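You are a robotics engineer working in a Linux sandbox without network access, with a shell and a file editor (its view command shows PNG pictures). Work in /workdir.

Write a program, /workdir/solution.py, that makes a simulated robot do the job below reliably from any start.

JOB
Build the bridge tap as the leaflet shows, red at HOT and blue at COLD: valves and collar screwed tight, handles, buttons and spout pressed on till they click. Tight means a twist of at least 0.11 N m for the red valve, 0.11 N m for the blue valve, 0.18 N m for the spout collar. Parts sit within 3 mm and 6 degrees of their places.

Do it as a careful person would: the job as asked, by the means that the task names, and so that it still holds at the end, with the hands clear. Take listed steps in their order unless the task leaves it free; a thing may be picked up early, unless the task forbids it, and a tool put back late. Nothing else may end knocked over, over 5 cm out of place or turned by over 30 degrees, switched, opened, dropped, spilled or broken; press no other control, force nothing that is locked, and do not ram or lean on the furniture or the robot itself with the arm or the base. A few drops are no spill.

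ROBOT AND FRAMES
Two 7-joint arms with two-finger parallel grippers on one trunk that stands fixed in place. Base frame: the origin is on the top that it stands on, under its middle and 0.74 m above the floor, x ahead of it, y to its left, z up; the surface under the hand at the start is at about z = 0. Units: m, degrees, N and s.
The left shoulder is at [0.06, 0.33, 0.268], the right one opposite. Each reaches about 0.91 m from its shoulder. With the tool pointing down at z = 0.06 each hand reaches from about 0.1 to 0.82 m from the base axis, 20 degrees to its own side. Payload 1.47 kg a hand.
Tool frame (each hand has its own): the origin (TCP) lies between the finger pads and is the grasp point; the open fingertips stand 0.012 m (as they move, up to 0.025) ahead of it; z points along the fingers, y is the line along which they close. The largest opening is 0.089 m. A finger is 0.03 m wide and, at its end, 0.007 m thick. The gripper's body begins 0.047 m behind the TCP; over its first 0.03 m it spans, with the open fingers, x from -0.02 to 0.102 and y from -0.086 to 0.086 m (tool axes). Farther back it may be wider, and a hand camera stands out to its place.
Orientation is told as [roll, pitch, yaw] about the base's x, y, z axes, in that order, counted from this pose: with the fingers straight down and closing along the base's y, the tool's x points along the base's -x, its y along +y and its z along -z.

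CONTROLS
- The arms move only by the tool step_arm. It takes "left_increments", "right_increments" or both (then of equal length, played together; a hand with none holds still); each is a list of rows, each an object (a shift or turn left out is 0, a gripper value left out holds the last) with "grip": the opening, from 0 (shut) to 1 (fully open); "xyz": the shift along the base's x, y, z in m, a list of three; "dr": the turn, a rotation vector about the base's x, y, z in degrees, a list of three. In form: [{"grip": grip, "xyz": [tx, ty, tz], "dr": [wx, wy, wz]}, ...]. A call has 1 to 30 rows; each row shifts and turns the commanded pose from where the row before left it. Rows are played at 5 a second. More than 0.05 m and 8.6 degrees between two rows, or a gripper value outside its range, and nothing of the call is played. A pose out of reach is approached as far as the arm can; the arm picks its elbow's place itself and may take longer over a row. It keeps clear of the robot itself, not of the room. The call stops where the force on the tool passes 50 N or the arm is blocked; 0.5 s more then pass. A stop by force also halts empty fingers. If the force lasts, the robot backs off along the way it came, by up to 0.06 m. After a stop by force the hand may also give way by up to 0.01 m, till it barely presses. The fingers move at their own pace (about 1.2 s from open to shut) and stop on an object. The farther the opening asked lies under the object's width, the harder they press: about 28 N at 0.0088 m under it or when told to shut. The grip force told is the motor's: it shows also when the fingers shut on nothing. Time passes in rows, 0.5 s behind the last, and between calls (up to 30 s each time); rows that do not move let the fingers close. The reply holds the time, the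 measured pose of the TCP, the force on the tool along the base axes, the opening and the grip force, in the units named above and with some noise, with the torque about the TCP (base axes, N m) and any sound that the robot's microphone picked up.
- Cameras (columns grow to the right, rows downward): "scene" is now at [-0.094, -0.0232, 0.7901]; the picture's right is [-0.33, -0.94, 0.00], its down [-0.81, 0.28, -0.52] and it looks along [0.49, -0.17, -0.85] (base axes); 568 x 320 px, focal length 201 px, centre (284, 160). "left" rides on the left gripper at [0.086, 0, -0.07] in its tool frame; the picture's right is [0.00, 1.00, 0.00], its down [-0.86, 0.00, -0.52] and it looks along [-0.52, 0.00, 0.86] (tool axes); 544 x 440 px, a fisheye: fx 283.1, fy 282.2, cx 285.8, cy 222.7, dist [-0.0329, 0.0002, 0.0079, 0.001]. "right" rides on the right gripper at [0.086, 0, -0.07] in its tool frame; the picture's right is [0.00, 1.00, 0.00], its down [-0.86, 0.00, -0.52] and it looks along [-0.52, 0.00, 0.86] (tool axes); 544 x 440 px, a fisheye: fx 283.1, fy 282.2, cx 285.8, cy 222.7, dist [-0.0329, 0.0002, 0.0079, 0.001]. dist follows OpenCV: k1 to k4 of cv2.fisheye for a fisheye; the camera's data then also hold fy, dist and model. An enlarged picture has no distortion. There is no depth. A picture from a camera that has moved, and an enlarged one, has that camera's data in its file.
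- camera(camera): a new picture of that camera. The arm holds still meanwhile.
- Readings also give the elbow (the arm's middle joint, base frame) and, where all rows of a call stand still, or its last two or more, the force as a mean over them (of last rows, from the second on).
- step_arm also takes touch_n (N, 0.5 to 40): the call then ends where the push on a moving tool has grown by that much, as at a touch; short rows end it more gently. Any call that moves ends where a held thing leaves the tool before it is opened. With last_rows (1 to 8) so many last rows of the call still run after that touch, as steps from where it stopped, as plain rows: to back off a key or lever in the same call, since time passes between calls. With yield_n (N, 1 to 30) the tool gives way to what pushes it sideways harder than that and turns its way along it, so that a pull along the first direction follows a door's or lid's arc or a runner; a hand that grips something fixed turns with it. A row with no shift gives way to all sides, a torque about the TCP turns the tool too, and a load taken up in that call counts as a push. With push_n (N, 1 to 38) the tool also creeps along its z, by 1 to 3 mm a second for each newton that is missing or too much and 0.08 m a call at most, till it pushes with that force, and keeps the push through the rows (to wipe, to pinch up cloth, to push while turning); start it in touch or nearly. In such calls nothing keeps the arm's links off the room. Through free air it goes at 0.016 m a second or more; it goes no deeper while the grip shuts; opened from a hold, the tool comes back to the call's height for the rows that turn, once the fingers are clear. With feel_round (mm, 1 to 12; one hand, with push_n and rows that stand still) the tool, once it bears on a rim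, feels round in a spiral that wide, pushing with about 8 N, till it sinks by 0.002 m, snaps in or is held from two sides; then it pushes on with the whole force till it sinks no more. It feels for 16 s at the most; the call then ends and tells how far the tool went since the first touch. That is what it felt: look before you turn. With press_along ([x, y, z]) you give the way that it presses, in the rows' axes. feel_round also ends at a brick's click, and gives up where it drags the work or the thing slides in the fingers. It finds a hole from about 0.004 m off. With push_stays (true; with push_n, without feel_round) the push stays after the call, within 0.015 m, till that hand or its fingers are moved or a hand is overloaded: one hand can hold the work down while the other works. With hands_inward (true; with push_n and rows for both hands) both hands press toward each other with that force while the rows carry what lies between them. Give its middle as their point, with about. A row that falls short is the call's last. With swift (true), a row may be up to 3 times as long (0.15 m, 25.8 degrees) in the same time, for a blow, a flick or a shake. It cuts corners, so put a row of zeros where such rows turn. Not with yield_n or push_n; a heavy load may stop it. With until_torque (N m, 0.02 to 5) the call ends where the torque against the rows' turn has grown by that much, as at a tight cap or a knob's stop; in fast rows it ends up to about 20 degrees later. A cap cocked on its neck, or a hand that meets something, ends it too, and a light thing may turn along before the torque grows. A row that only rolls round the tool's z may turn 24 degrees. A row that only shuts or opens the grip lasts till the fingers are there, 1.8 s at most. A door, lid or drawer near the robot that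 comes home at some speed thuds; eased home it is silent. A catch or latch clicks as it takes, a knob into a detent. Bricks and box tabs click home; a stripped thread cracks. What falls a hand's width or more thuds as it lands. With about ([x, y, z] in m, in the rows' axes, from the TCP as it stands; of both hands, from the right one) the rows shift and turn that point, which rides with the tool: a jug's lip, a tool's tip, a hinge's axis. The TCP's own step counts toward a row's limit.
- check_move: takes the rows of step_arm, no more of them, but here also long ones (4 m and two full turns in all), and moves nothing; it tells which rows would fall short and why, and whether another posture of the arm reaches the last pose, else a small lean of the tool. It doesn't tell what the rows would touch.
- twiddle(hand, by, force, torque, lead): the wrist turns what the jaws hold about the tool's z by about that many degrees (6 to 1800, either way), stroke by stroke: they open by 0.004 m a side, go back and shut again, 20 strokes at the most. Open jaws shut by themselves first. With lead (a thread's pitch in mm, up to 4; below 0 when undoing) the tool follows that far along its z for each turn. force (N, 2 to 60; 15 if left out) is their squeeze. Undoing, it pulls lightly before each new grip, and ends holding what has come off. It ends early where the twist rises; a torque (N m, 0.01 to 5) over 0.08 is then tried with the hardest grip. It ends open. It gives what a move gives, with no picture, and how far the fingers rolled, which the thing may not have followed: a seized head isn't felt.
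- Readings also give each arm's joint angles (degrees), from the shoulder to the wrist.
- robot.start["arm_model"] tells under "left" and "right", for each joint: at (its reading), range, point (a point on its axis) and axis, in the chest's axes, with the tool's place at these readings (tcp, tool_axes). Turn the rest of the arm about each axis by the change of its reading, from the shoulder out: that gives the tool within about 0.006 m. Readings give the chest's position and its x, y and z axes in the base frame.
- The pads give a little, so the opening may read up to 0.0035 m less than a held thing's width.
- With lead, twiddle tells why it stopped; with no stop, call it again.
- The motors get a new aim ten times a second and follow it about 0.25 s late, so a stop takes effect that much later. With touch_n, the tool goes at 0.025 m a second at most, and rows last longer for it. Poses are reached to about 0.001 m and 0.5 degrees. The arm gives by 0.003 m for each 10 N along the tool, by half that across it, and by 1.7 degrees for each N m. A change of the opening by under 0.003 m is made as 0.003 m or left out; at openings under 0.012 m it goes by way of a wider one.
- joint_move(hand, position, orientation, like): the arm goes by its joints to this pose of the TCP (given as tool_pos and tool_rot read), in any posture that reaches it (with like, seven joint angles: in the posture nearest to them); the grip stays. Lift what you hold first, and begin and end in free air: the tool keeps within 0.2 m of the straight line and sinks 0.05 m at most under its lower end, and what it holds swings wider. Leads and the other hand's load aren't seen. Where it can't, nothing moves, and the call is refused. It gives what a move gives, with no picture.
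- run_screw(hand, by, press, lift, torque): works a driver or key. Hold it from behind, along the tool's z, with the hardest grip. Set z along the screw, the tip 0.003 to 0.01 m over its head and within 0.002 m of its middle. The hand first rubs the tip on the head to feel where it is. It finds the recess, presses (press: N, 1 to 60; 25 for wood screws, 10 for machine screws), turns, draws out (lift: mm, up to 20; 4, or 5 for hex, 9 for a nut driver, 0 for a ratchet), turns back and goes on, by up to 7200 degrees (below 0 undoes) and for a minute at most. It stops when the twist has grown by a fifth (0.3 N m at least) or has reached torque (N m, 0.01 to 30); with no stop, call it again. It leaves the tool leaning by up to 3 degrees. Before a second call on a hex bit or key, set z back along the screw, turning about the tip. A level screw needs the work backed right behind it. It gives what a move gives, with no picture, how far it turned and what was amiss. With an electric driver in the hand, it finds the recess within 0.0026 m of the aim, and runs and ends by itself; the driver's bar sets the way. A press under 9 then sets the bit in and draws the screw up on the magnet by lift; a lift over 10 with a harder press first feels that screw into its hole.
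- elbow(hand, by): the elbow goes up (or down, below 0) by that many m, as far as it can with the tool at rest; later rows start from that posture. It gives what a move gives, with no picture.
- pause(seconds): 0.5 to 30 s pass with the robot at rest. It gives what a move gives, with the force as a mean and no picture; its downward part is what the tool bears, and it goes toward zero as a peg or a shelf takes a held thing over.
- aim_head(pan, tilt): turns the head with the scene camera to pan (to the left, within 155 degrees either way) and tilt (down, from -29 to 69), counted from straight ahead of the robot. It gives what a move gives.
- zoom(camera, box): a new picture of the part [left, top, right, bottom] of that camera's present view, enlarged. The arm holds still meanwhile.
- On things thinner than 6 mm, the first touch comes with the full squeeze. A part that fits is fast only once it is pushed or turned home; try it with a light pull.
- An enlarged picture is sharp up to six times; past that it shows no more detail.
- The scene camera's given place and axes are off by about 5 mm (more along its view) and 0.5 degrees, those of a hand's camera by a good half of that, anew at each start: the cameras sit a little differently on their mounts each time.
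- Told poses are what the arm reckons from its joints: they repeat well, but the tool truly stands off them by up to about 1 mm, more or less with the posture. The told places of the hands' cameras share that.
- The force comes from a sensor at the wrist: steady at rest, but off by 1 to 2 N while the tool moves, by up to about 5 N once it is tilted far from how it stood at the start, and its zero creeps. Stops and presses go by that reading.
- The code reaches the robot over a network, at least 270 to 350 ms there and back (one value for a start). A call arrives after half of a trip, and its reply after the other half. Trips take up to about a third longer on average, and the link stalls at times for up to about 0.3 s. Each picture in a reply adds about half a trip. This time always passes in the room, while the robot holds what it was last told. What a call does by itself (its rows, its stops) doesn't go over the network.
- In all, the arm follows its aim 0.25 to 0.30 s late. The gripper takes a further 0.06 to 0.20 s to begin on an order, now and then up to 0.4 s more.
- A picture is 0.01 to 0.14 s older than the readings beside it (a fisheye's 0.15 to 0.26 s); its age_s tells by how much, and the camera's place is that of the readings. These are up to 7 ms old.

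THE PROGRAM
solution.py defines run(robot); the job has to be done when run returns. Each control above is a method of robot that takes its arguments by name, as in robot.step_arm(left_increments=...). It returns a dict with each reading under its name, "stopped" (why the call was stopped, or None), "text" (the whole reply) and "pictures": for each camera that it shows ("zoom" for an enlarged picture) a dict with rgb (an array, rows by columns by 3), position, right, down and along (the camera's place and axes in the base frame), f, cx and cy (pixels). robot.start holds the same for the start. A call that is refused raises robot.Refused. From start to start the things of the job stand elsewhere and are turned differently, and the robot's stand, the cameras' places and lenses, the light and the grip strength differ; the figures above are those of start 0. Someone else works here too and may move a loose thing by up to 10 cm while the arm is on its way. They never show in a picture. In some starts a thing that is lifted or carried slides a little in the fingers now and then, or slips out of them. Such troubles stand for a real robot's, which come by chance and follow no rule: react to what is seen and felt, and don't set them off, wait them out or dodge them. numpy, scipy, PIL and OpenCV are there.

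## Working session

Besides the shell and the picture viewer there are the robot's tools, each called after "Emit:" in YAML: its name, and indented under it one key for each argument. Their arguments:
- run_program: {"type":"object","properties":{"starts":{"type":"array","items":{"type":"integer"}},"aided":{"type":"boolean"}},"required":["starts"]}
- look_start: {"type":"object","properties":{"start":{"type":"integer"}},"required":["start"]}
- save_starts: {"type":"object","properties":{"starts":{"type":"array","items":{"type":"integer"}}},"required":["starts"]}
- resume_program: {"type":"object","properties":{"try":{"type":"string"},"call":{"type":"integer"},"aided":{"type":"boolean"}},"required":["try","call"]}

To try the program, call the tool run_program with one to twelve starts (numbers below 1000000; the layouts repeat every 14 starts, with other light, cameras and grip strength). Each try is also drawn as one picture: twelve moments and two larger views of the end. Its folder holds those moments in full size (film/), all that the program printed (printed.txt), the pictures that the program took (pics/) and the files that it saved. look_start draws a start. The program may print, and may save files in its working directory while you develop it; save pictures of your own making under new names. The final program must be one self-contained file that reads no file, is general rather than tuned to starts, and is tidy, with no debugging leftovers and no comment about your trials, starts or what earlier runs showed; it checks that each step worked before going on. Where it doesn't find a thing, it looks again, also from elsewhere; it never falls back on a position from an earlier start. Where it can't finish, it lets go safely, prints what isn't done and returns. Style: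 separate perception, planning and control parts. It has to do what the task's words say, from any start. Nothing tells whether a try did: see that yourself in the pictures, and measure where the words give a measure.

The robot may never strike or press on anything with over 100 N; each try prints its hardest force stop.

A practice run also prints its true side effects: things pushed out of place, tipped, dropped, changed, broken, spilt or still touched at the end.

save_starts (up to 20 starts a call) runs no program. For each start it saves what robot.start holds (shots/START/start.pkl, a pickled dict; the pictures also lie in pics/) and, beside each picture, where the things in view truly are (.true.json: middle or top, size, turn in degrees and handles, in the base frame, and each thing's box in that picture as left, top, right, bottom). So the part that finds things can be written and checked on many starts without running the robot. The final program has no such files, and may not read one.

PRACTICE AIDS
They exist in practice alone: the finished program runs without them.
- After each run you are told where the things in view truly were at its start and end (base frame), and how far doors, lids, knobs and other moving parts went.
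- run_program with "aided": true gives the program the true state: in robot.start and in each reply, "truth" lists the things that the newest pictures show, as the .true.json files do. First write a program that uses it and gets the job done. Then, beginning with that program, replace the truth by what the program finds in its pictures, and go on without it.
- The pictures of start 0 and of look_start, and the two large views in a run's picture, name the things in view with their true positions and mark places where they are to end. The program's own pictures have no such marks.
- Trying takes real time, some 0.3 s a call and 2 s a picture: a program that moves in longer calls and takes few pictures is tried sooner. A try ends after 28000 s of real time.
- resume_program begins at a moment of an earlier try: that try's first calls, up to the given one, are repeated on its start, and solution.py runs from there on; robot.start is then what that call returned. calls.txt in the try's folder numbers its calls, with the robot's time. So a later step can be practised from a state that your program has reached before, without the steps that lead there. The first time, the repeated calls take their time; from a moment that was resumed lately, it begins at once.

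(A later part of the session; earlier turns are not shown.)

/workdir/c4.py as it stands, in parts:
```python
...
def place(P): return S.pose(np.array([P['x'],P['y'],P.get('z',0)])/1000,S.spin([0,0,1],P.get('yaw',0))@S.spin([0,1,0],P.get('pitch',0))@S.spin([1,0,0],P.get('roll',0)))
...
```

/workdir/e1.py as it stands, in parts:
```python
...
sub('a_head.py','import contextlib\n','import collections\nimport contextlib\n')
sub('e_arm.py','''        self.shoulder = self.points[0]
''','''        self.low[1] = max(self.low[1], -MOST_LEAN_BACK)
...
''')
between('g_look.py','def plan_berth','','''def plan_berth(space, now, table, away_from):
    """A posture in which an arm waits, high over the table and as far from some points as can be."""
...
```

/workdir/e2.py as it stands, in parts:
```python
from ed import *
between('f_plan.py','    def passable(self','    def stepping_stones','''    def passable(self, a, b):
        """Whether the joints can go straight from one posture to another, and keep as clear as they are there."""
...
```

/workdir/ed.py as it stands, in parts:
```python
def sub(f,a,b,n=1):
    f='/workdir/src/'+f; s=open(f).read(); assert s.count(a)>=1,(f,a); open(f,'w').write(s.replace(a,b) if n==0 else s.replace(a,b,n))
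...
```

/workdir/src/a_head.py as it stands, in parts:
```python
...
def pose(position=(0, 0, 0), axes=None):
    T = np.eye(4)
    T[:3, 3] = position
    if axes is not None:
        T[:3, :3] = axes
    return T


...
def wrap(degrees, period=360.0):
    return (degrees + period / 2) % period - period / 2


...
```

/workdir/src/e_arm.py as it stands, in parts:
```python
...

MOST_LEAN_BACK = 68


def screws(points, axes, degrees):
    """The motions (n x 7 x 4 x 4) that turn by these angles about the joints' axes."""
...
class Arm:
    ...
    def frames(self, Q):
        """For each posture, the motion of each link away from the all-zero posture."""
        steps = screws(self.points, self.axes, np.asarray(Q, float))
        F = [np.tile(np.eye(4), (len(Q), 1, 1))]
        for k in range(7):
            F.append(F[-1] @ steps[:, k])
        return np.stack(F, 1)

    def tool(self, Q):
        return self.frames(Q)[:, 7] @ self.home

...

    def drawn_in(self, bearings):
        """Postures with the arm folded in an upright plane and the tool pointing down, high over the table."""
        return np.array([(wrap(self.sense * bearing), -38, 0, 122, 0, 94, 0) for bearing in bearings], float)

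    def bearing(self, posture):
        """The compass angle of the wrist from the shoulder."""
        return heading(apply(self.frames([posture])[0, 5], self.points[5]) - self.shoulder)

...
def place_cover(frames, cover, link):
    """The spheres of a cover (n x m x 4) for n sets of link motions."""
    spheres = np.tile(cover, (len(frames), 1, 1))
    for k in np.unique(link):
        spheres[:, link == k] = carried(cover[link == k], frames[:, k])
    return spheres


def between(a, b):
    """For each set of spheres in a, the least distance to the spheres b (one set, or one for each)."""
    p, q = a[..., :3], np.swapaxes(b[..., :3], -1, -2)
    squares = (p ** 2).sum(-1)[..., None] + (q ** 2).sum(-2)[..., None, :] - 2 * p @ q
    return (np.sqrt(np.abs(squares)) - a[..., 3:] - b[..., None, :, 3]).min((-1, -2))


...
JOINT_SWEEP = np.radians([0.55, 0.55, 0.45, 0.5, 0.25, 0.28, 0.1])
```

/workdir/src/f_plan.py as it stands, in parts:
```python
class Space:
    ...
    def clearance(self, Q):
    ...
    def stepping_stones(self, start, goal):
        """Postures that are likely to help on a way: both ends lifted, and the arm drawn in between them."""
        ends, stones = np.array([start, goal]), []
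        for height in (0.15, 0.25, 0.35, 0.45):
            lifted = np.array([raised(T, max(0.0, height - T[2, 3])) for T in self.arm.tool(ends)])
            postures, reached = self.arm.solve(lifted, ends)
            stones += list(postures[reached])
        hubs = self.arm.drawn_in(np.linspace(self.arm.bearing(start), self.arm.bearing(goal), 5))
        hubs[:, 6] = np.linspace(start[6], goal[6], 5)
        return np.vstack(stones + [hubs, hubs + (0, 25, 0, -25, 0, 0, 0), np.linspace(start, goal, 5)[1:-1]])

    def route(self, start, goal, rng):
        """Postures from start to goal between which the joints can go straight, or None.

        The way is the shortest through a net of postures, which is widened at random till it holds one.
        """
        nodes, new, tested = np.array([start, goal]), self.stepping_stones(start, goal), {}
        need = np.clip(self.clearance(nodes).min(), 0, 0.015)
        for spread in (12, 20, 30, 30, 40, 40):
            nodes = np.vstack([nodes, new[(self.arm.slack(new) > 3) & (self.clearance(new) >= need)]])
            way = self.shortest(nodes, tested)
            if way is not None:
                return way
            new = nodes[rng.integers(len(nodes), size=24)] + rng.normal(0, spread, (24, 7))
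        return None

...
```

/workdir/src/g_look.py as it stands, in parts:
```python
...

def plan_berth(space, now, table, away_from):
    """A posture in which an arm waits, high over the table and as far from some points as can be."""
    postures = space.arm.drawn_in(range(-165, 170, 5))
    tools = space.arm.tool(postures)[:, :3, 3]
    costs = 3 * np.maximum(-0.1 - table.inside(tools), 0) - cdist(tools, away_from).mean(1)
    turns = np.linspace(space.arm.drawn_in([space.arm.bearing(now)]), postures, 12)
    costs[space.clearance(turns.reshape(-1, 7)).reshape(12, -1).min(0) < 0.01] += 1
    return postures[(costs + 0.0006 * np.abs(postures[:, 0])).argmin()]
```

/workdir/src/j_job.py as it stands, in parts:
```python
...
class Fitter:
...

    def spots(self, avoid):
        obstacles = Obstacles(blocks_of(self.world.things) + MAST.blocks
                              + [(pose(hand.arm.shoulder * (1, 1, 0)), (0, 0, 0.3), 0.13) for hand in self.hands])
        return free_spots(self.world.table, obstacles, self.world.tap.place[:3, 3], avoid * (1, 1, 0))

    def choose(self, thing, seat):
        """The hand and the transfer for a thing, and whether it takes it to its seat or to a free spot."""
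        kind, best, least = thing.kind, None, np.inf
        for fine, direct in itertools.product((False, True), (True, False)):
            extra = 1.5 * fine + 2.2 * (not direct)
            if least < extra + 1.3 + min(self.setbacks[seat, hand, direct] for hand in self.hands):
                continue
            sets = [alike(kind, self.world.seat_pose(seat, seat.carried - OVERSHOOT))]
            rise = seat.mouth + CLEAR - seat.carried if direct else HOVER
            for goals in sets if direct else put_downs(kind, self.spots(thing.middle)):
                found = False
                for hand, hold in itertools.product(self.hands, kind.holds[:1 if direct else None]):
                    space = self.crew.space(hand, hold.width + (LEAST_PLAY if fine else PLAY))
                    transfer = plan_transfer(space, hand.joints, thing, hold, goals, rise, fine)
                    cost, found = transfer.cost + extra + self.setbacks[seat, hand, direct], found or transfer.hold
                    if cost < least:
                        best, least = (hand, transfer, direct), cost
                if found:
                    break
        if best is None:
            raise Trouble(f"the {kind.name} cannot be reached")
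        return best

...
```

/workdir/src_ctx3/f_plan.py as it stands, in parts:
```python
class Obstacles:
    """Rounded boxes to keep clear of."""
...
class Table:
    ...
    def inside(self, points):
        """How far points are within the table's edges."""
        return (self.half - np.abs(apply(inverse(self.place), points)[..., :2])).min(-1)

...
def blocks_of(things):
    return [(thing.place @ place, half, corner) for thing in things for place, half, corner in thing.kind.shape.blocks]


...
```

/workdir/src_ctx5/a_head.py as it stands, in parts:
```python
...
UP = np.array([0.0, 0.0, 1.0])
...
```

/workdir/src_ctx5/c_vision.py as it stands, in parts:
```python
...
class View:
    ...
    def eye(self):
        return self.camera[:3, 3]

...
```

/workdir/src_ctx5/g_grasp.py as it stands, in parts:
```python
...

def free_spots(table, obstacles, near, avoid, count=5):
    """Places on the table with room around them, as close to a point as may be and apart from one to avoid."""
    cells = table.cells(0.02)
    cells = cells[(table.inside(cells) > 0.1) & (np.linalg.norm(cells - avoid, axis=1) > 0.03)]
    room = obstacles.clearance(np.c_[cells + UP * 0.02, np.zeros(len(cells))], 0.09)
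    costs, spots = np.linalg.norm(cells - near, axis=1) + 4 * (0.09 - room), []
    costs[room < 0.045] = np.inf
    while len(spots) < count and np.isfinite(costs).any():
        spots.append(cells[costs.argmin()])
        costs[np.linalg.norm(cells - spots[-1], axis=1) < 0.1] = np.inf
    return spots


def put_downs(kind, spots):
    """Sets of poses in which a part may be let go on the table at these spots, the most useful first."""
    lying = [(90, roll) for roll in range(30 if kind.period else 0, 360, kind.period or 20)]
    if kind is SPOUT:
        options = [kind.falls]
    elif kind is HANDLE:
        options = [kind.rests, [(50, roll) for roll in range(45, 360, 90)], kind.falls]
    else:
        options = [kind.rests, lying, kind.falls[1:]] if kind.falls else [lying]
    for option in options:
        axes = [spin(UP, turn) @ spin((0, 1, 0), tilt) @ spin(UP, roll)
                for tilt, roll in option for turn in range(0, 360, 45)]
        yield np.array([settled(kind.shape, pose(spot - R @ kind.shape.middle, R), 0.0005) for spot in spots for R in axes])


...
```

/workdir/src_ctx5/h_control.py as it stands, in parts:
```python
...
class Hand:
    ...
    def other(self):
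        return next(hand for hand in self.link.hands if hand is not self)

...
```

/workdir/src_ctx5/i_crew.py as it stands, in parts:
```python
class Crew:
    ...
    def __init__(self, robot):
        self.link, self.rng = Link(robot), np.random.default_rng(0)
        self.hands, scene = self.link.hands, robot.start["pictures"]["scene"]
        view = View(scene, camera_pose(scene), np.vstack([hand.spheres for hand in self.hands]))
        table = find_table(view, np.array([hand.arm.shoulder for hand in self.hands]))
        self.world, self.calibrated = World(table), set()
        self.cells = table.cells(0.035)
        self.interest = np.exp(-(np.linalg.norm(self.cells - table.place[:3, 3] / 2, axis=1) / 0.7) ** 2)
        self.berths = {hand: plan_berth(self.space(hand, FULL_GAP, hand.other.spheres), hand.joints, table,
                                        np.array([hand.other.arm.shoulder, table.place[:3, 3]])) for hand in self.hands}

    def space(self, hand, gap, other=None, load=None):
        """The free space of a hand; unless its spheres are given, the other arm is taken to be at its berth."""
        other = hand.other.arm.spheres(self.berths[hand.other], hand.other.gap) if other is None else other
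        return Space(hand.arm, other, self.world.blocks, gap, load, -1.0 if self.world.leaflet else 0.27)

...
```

View /workdir/m.png

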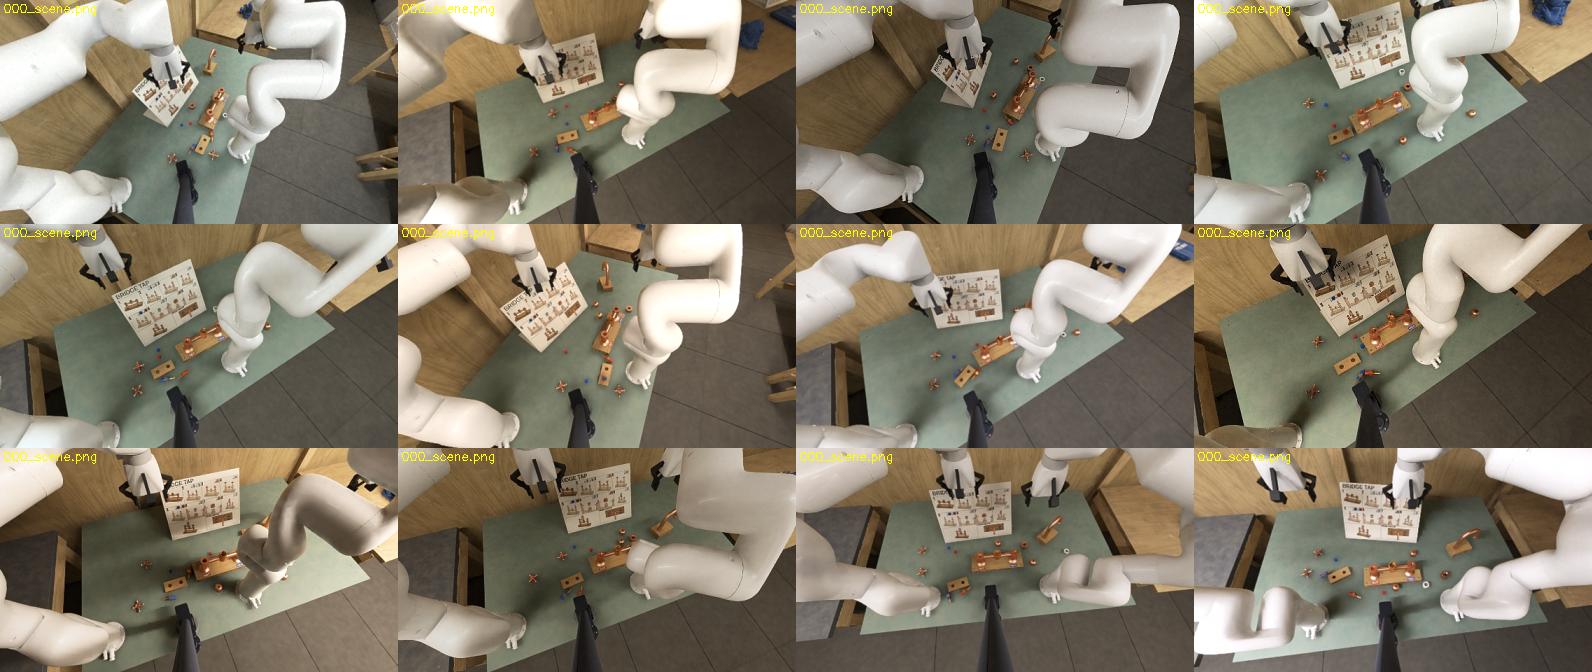

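```bash
cd /workdir && cat > e3.py <<'E'
from ed import *
sub('e_arm.py','MOST_LEAN_BACK = 68\n','''MOST_LEAN_BACK = 68
# Postures with the arm in an upright plane and the tool pointing down, high over the table.
POISED = np.array([(0, -38, 0, 122, 0, 94, 0), (0, -15, 0, 105, 0, 88, 0)], float)
''')
between('e_arm.py','    def drawn_in','    def bearing','''    def poised(self, bearings):
        """The poised postures, turned to each of these compass angles: 2 x n x 7."""
        return POISED[:, None] + np.outer(wrap(self.sense * np.asarray(bearings)), np.eye(7)[0])

''')
between('f_plan.py','        hubs = self.arm.drawn_in','    def route','''        hubs = self.arm.poised(np.linspace(self.arm.bearing(start), self.arm.bearing(goal), 5))
        hubs[..., 6] = np.linspace(start[6], goal[6], 5)
        return np.vstack([*stones, *hubs, np.linspace(start, goal, 5)[1:-1]])

''')
sub('f_plan.py','both ends lifted, and the arm drawn in between them','both ends lifted, and poised ones between them')
sub('f_plan.py','''        for spread in (12, 20, 30, 30, 40, 40):''','''        for spread in (0.05, 0.08, 0.12, 0.05, 0.12, 0.2, 0.2):''')
sub('f_plan.py','''            new = nodes[rng.integers(len(nodes), size=24)] + rng.normal(0, spread, (24, 7))
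''','''            parents = np.r_[(0, 1) * 8, rng.integers(len(nodes), size=20)]
            new = nodes[parents] + rng.normal(0, spread, (len(parents), 7)) / JOINT_SWEEP
''')
between('g_look.py','def plan_berth','','''def plan_berth(space, now, table, cells, weights):
    """A posture in which an arm waits, as little as can be in the way of work at these points of the table."""
    postures = space.arm.poised(np.arange(-165, 170, 5)).reshape(-1, 7)
    turns = np.linspace(space.arm.poised([space.arm.bearing(now)])[0], postures * np.eye(7)[0] + POISED[0], 12)
    room = np.minimum(space.clearance(turns.reshape(-1, 7)).reshape(12, -1).min(0), space.clearance(postures) - 0.015)
    spheres = place_cover(space.arm.frames(postures), space.arm.cover, space.arm.link)[:, space.arm.link >= 3]
    nearness = [np.exp(-cdist(cells[:, :2], arm[:, :2]).min(1) / 0.12) @ weights / weights.sum() for arm in spheres]
    outside = np.maximum(-0.15 - table.inside(space.arm.tool(postures)[:, :3, 3]), 0)
    return postures[(nearness + 0.2 * outside + 0.0002 * np.abs(postures[:, 0]) + (room < 0.005)).argmin()]


''')
sub('i_crew.py','''hand.joints, table,
                                        np.array([hand.other.arm.shoulder, table.place[:3, 3]])) for hand in self.hands}''','''hand.joints, table,
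                                        self.cells, self.interest ** 4) for hand in self.hands}''')
between('g_grasp.py','def free_spots','def put_downs','''def free_spots(table, obstacles, near, feet, avoid, count=5):
    """Places on the table with room around them: close to a point, far from the robot's feet, not at one to avoid."""
    cells = table.cells(0.02)
    cells = cells[(table.inside(cells) > 0.1) & (np.linalg.norm(cells - avoid, axis=1) > 0.03)]
    room = obstacles.clearance(np.c_[cells + UP * 0.02, np.zeros(len(cells))], 0.09)
    cramped = np.maximum(0.28 - cdist(cells[:, :2], feet[:, :2]), 0).sum(1)
    costs, spots = np.linalg.norm(cells - near, axis=1) + 4 * (0.09 - room) + 2 * cramped, []
    costs[room < 0.045] = np.inf
    while len(spots) < count and np.isfinite(costs).any():
        spots.append(cells[costs.argmin()])
        costs[np.linalg.norm(cells - spots[-1], axis=1) < 0.1] = np.inf
    return spots


''')
between('j_job.py','    def spots(self','    def choose','''    def spots(self, avoid):
        world, feet = self.world, np.array([np.zeros(3)] + [hand.arm.shoulder * (1, 1, 0) for hand in self.hands])
        obstacles = Obstacles(blocks_of(world.things) + [(pose(foot), (0, 0, 0.3), 0.13) for foot in feet])
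        return free_spots(world.table, obstacles, world.tap.place[:3, 3], feet, avoid * (1, 1, 0))

''')
E
python3 e3.py; export OMP_NUM_THREADS=1 OPENBLAS_NUM_THREADS=1; (ONLY=valve timeout 550 python3 t22.py 0 1 2 3 4 5 6 > o1.txt 2>&1 &  ONLY=valve timeout 550 python3 t22.py 7 8 9 10 11 12 13 > o2.txt 2>&1; wait); cat o1.txt o2.txt | sed 's/array//g;s/  */ /g' | cut -c1-170
```

```text
-- 0 berths [([ 10, -38, 0, 122, 0, 94, 0]), ([-80, -15, 0, 105, 0, 88, 0])]
red valve [ 0.17 -0.21] l RELAY 3.6 15/15 8s [ 85 24 -4 114 -20 38 -98] 3:1.9 -> [ 59 65 -4 41 -11 78 -75] 4:3.2
red valve [ 0.47 -0.24] r D 2.1 0/90 1s [ 13 6 0 136 0 37 -32] 4:1.7 -> [ 78 16 -3 141 -42 107 -16] 5:2.0
blue valve [ 0.14 -0.07] r RELAY 1.0 15/15 2s [ 71 -10 -3 155 7 49 17] 4:1.4 -> [ 8 7 -2 137 25 39 69] 4:1.6
blue valve [ 0.47 -0.24] r D 2.0 15/75 1s [ 10 14 0 124 3 57 9] 2:0.5 -> [ 32 19 -3 121 -45 103 151] 4:1.4
-- 1 berths [([-50, -15, 0, 105, 0, 88, 0]), ([-60, -15, 0, 105, 0, 88, 0])]
red valve [0.11 0.09] r RELAY 0.8 0/0 6s [ 83 7 0 138 0 36 -11] 4:2.1 -> [ 46 11 0 132 0 37 -110] 5:1.4
red valve [ 0.38 -0. ] l D 2.2 0/90 1s [ 46 11 0 130 0 39 91] 4:1.8 -> [ 23 15 -11 143 66 102 19] 5:1.8
blue valve [0.12 0.19] r RELAY 1.1 15/15 7s [ 74 22 5 116 19 44 77] 3:2.2 -> [ 57 31 5 104 17 39 108] 2:0.4
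blue valve [0.32 0.22] r D 2.1 0/90 1s [ 48 35 21 96 -15 52 -150] 4:1.3 -> [ 25 35 2 107 21 126 14] 5:1.9
-- 2 berths [([-35, -15, 0, 105, 0, 88, 0]), ([-115, -15, 0, 105, 0, 88, 0])]
red valve [0.12 0.01] l RELAY 1.2 15/15 4s [ 78 -2 -5 147 14 47 34] 4:2.1 -> [ 73 25 -16 117 22 26 151] 4:1.5
red valve [ 0.37 -0.16] l D 1.9 0/90 1s [ 72 31 -16 101 11 49 51] 2:0.5 -> [ 41 38 -1 104 75 102 -144] 5:2.0
blue valve [0.18 0.08] l D 2.7 30/60 1s [ 51 -2 0 146 21 62 25] 5:2.0 -> [ 49 51 13 68 52 74 -113] 4:2.3
-- 3 berths [([ 10, -38, 0, 122, 0, 94, 0]), ([-80, -15, 0, 105, 0, 88, 0])]
red valve [ 0.22 -0.18] l RELAY 1.8 15/15 2s [ 74 17 0 128 -17 22 -140] 5:1.9 -> [ 65 44 -17 85 25 40 147] 5:2.3
red valve [ 0.48 -0.22] r D 2.4 30/60 1s [ 11 29 1 102 6 78 9] 4:1.5 -> [ -11 -10 -9 148 37 91 -151] 4:1.8
blue valve [ 0.14 -0.06] r RELAY 1.5 15/15 3s [ 71 -6 -3 151 8 49 19] 4:2.1 -> [-30 -5 -1 150 2 51 5] 6:2.0
blue valve [ 0.31 -0.47] r D 2.3 0/90 1s [-28 -19 0 164 0 35 -73] 2:0.5 -> [-46 10 -7 151 73 97 18] 4:1.8
-- 4 berths [([-50, -15, 0, 105, 0, 88, 0]), ([-60, -15, 0, 105, 0, 88, 0])]
red valve [0.12 0.17] r D 2.6 0/90 1s [ 83 18 0 121 0 42 135] 4:2.3 -> [ 78 38 25 107 -64 123 -24] 4:2.7
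blue valve [0.26 0.23] r D 2.1 15/75 1s [ 66 26 3 112 8 27 -26] R2/5:3.2 -> [ 43 28 -5 106 10 121 5] 5:1.3
-- 5 berths [([-45, -15, 0, 105, 0, 88, 0]), ([-70, -15, 0, 105, 0, 88, 0])]
red valve [0.21 0.04] l D 0.9 0/0 1s [ 63 -14 0 155 0 39 13] 4:1.9 -> [ 66 -6 1 130 0 56 11] 3:0.6
blue valve [0.13 0.09] r D 2.4 15/75 1s [ 73 12 2 127 14 51 -140] 4:2.3 -> [ 29 19 0 120 -1 116 0] 5:1.7
-- 6 berths [([-50, -15, 0, 105, 0, 88, 0]), ([-60, -15, 0, 105, 0, 88, 0])]
red valve [0.08 0.14] l D 2.4 30/60 2s [ 67 -12 8 156 10 65 9] 4:2.0 -> [ 27 -9 -6 149 56 78 -141] 3:1.3
blue valve [0.05 0.22] r D 2.7 15/75 1s [ 88 24 9 113 -27 42 94] R3/4:3.5 -> [ 39 28 0 106 9 121 7] R3/5:3.0
-- 7 berths [([-35, -15, 0, 105, 0, 88, 0]), ([-110, -15, 0, 105, 0, 88, 0])]
red valve [ 0.13 -0.07] l D 2.4 0/90 1s [ 80 4 0 139 0 37 -3] 4:1.8 -> [ 45 15 -1 142 113 81 21] 4:1.8
blue valve [ 0.15 -0. ] l RELAY 1.0 0/0 2s [ 73 -7 2 154 1 33 64] 4:1.6 -> [ 60 25 0 110 0 44 22] 5:1.6
blue valve [ 0.33 -0.14] l D 1.9 15/75 1s [ 67 28 -3 105 -16 54 120] 2:0.5 -> [58 38 -1 94 90 67 50] 5:1.3
-- 8 berths [([ 10, -38, 0, 122, 0, 94, 0]), ([-80, -15, 0, 105, 0, 88, 0])]
red valve [ 0.19 -0.21] l RELAY 0.9 0/0 5s [ 77 28 0 107 0 46 -139] 3:1.9 -> [ 58 20 0 118 0 41 -146] 2:0.4
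red valve [ 0.33 -0.1 ] l D 1.9 0/90 1s [ 59 20 0 118 0 42 -76] 2:0.1 -> [ 51 24 -2 129 122 75 24] 3:1.3
blue valve [ 0.09 -0.15] r D 1.6 30/30 6s [ 70 -14 7 154 5 69 3] 4:2.2 -> [ 22 -17 -8 143 -34 67 -57] 4:1.3
-- 9 berths [([-35, -15, 0, 105, 0, 88, 0]), ([-110, -15, 0, 105, 0, 88, 0])]
red valve [ 0.16 -0.07] l D 5.7 30/90 9s [ 87 15 4 126 -33 59 49] 4:2.1 -> [ 37 21 4 134 99 84 24] 5:1.9
blue valve [0.22 0. ] l RELAY 0.9 0/0 1s [ 52 -3 11 150 1 33 77] 4:1.5 -> [ 50 24 0 113 0 44 50] 4:1.2
blue valve [ 0.39 -0.08] l D 2.0 15/75 1s [ 55 30 -1 100 -9 63 -31] 2:0.5 -> [ 55 55 -1 66 75 87 -121] 5:1.4
-- 10 berths [([-50, -15, 0, 105, 0, 88, 0]), ([-55, -15, 0, 105, 0, 88, 0])]
red valve [0.14 0.14] r D 2.7 15/75 1s [ 83 9 -3 138 -12 19 27] 4:2.3 -> [ 39 6 -11 141 73 85 32] 4:2.3
blue valve [0.28 0.29] r RELAY 0.8 0/0 5s [74 47 -4 75 4 59 20] 5:2.4 -> [ 54 25 0 110 0 44 33] 4:1.2
blue valve [0.38 0.11] r D 1.8 0/90 2s [ 55 26 0 109 0 46 -35] 2:0.2 -> [ -6 14 1 144 48 105 17] 4:2.2
-- 11 berths [([-35, -15, 0, 105, 0, 88, 0]), ([-115, -15, 0, 105, 0, 88, 0])]
red valve [ 0.1 -0.07] l D 2.8 30/60 1s [ 88 21 5 116 -18 71 -22] 4:1.9 -> [ 49 10 -1 127 74 63 -132] 4:1.6
blue valve [ 0.12 -0.01] l RELAY 0.9 15/15 3s [ 79 4 -2 137 6 53 14] 4:1.3 -> [ 70 13 -9 126 -6 55 -25] 4:0.8
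blue valve [ 0.28 -0.02] l D 2.5 15/75 1s [ 62 -1 -6 149 24 20 -55] 4:1.2 -> [59 38 -2 94 91 68 50] 4:2.3
-- 12 berths [([-35, -15, 0, 105, 0, 88, 0]), ([-115, -15, 0, 105, 0, 88, 0])]
red valve [ 0.24 -0.08] r RELAY 1.1 15/15 2s [ 56 -4 4 148 -10 49 -23] 4:2.6 -> [ 31 5 3 137 -10 51 -24] 2:0.4
red valve [ 0.38 -0.14] r D 1.8 0/90 1s [ 29 -4 0 149 0 34 74] 2:0.5 -> [ 33 37 4 103 8 129 7] 4:1.7
blue valve [0.14 0.05] r D 3.2 30/60 2s [ 77 21 1 114 0 75 0] 5:1.4 -> [ -37 -17 -19 155 26 93 -154] 4:2.6
-- 13 berths [([-35, -15, 0, 105, 0, 88, 0]), ([-80, -15, 0, 105, 0, 88, 0])]
red valve [ 0.12 -0.01] l D 2.2 30/60 1s [ 67 10 2 131 20 65 26] 4:1.8 -> [ 49 10 -1 127 74 63 -132] 3:1.0
blue valve [0.13 0.06] l RELAY 1.3 15/15 4s [ 47 -16 20 161 29 43 48] 4:1.7 -> [ 52 4 4 143 28 27 101] 2:0.7
blue valve [ 0.28 -0.04] l D 2.1 15/75 1s [ 52 12 2 127 15 51 43] 2:0.5 -> [ 55 55 -1 66 75 87 -121] 4:2.0
```

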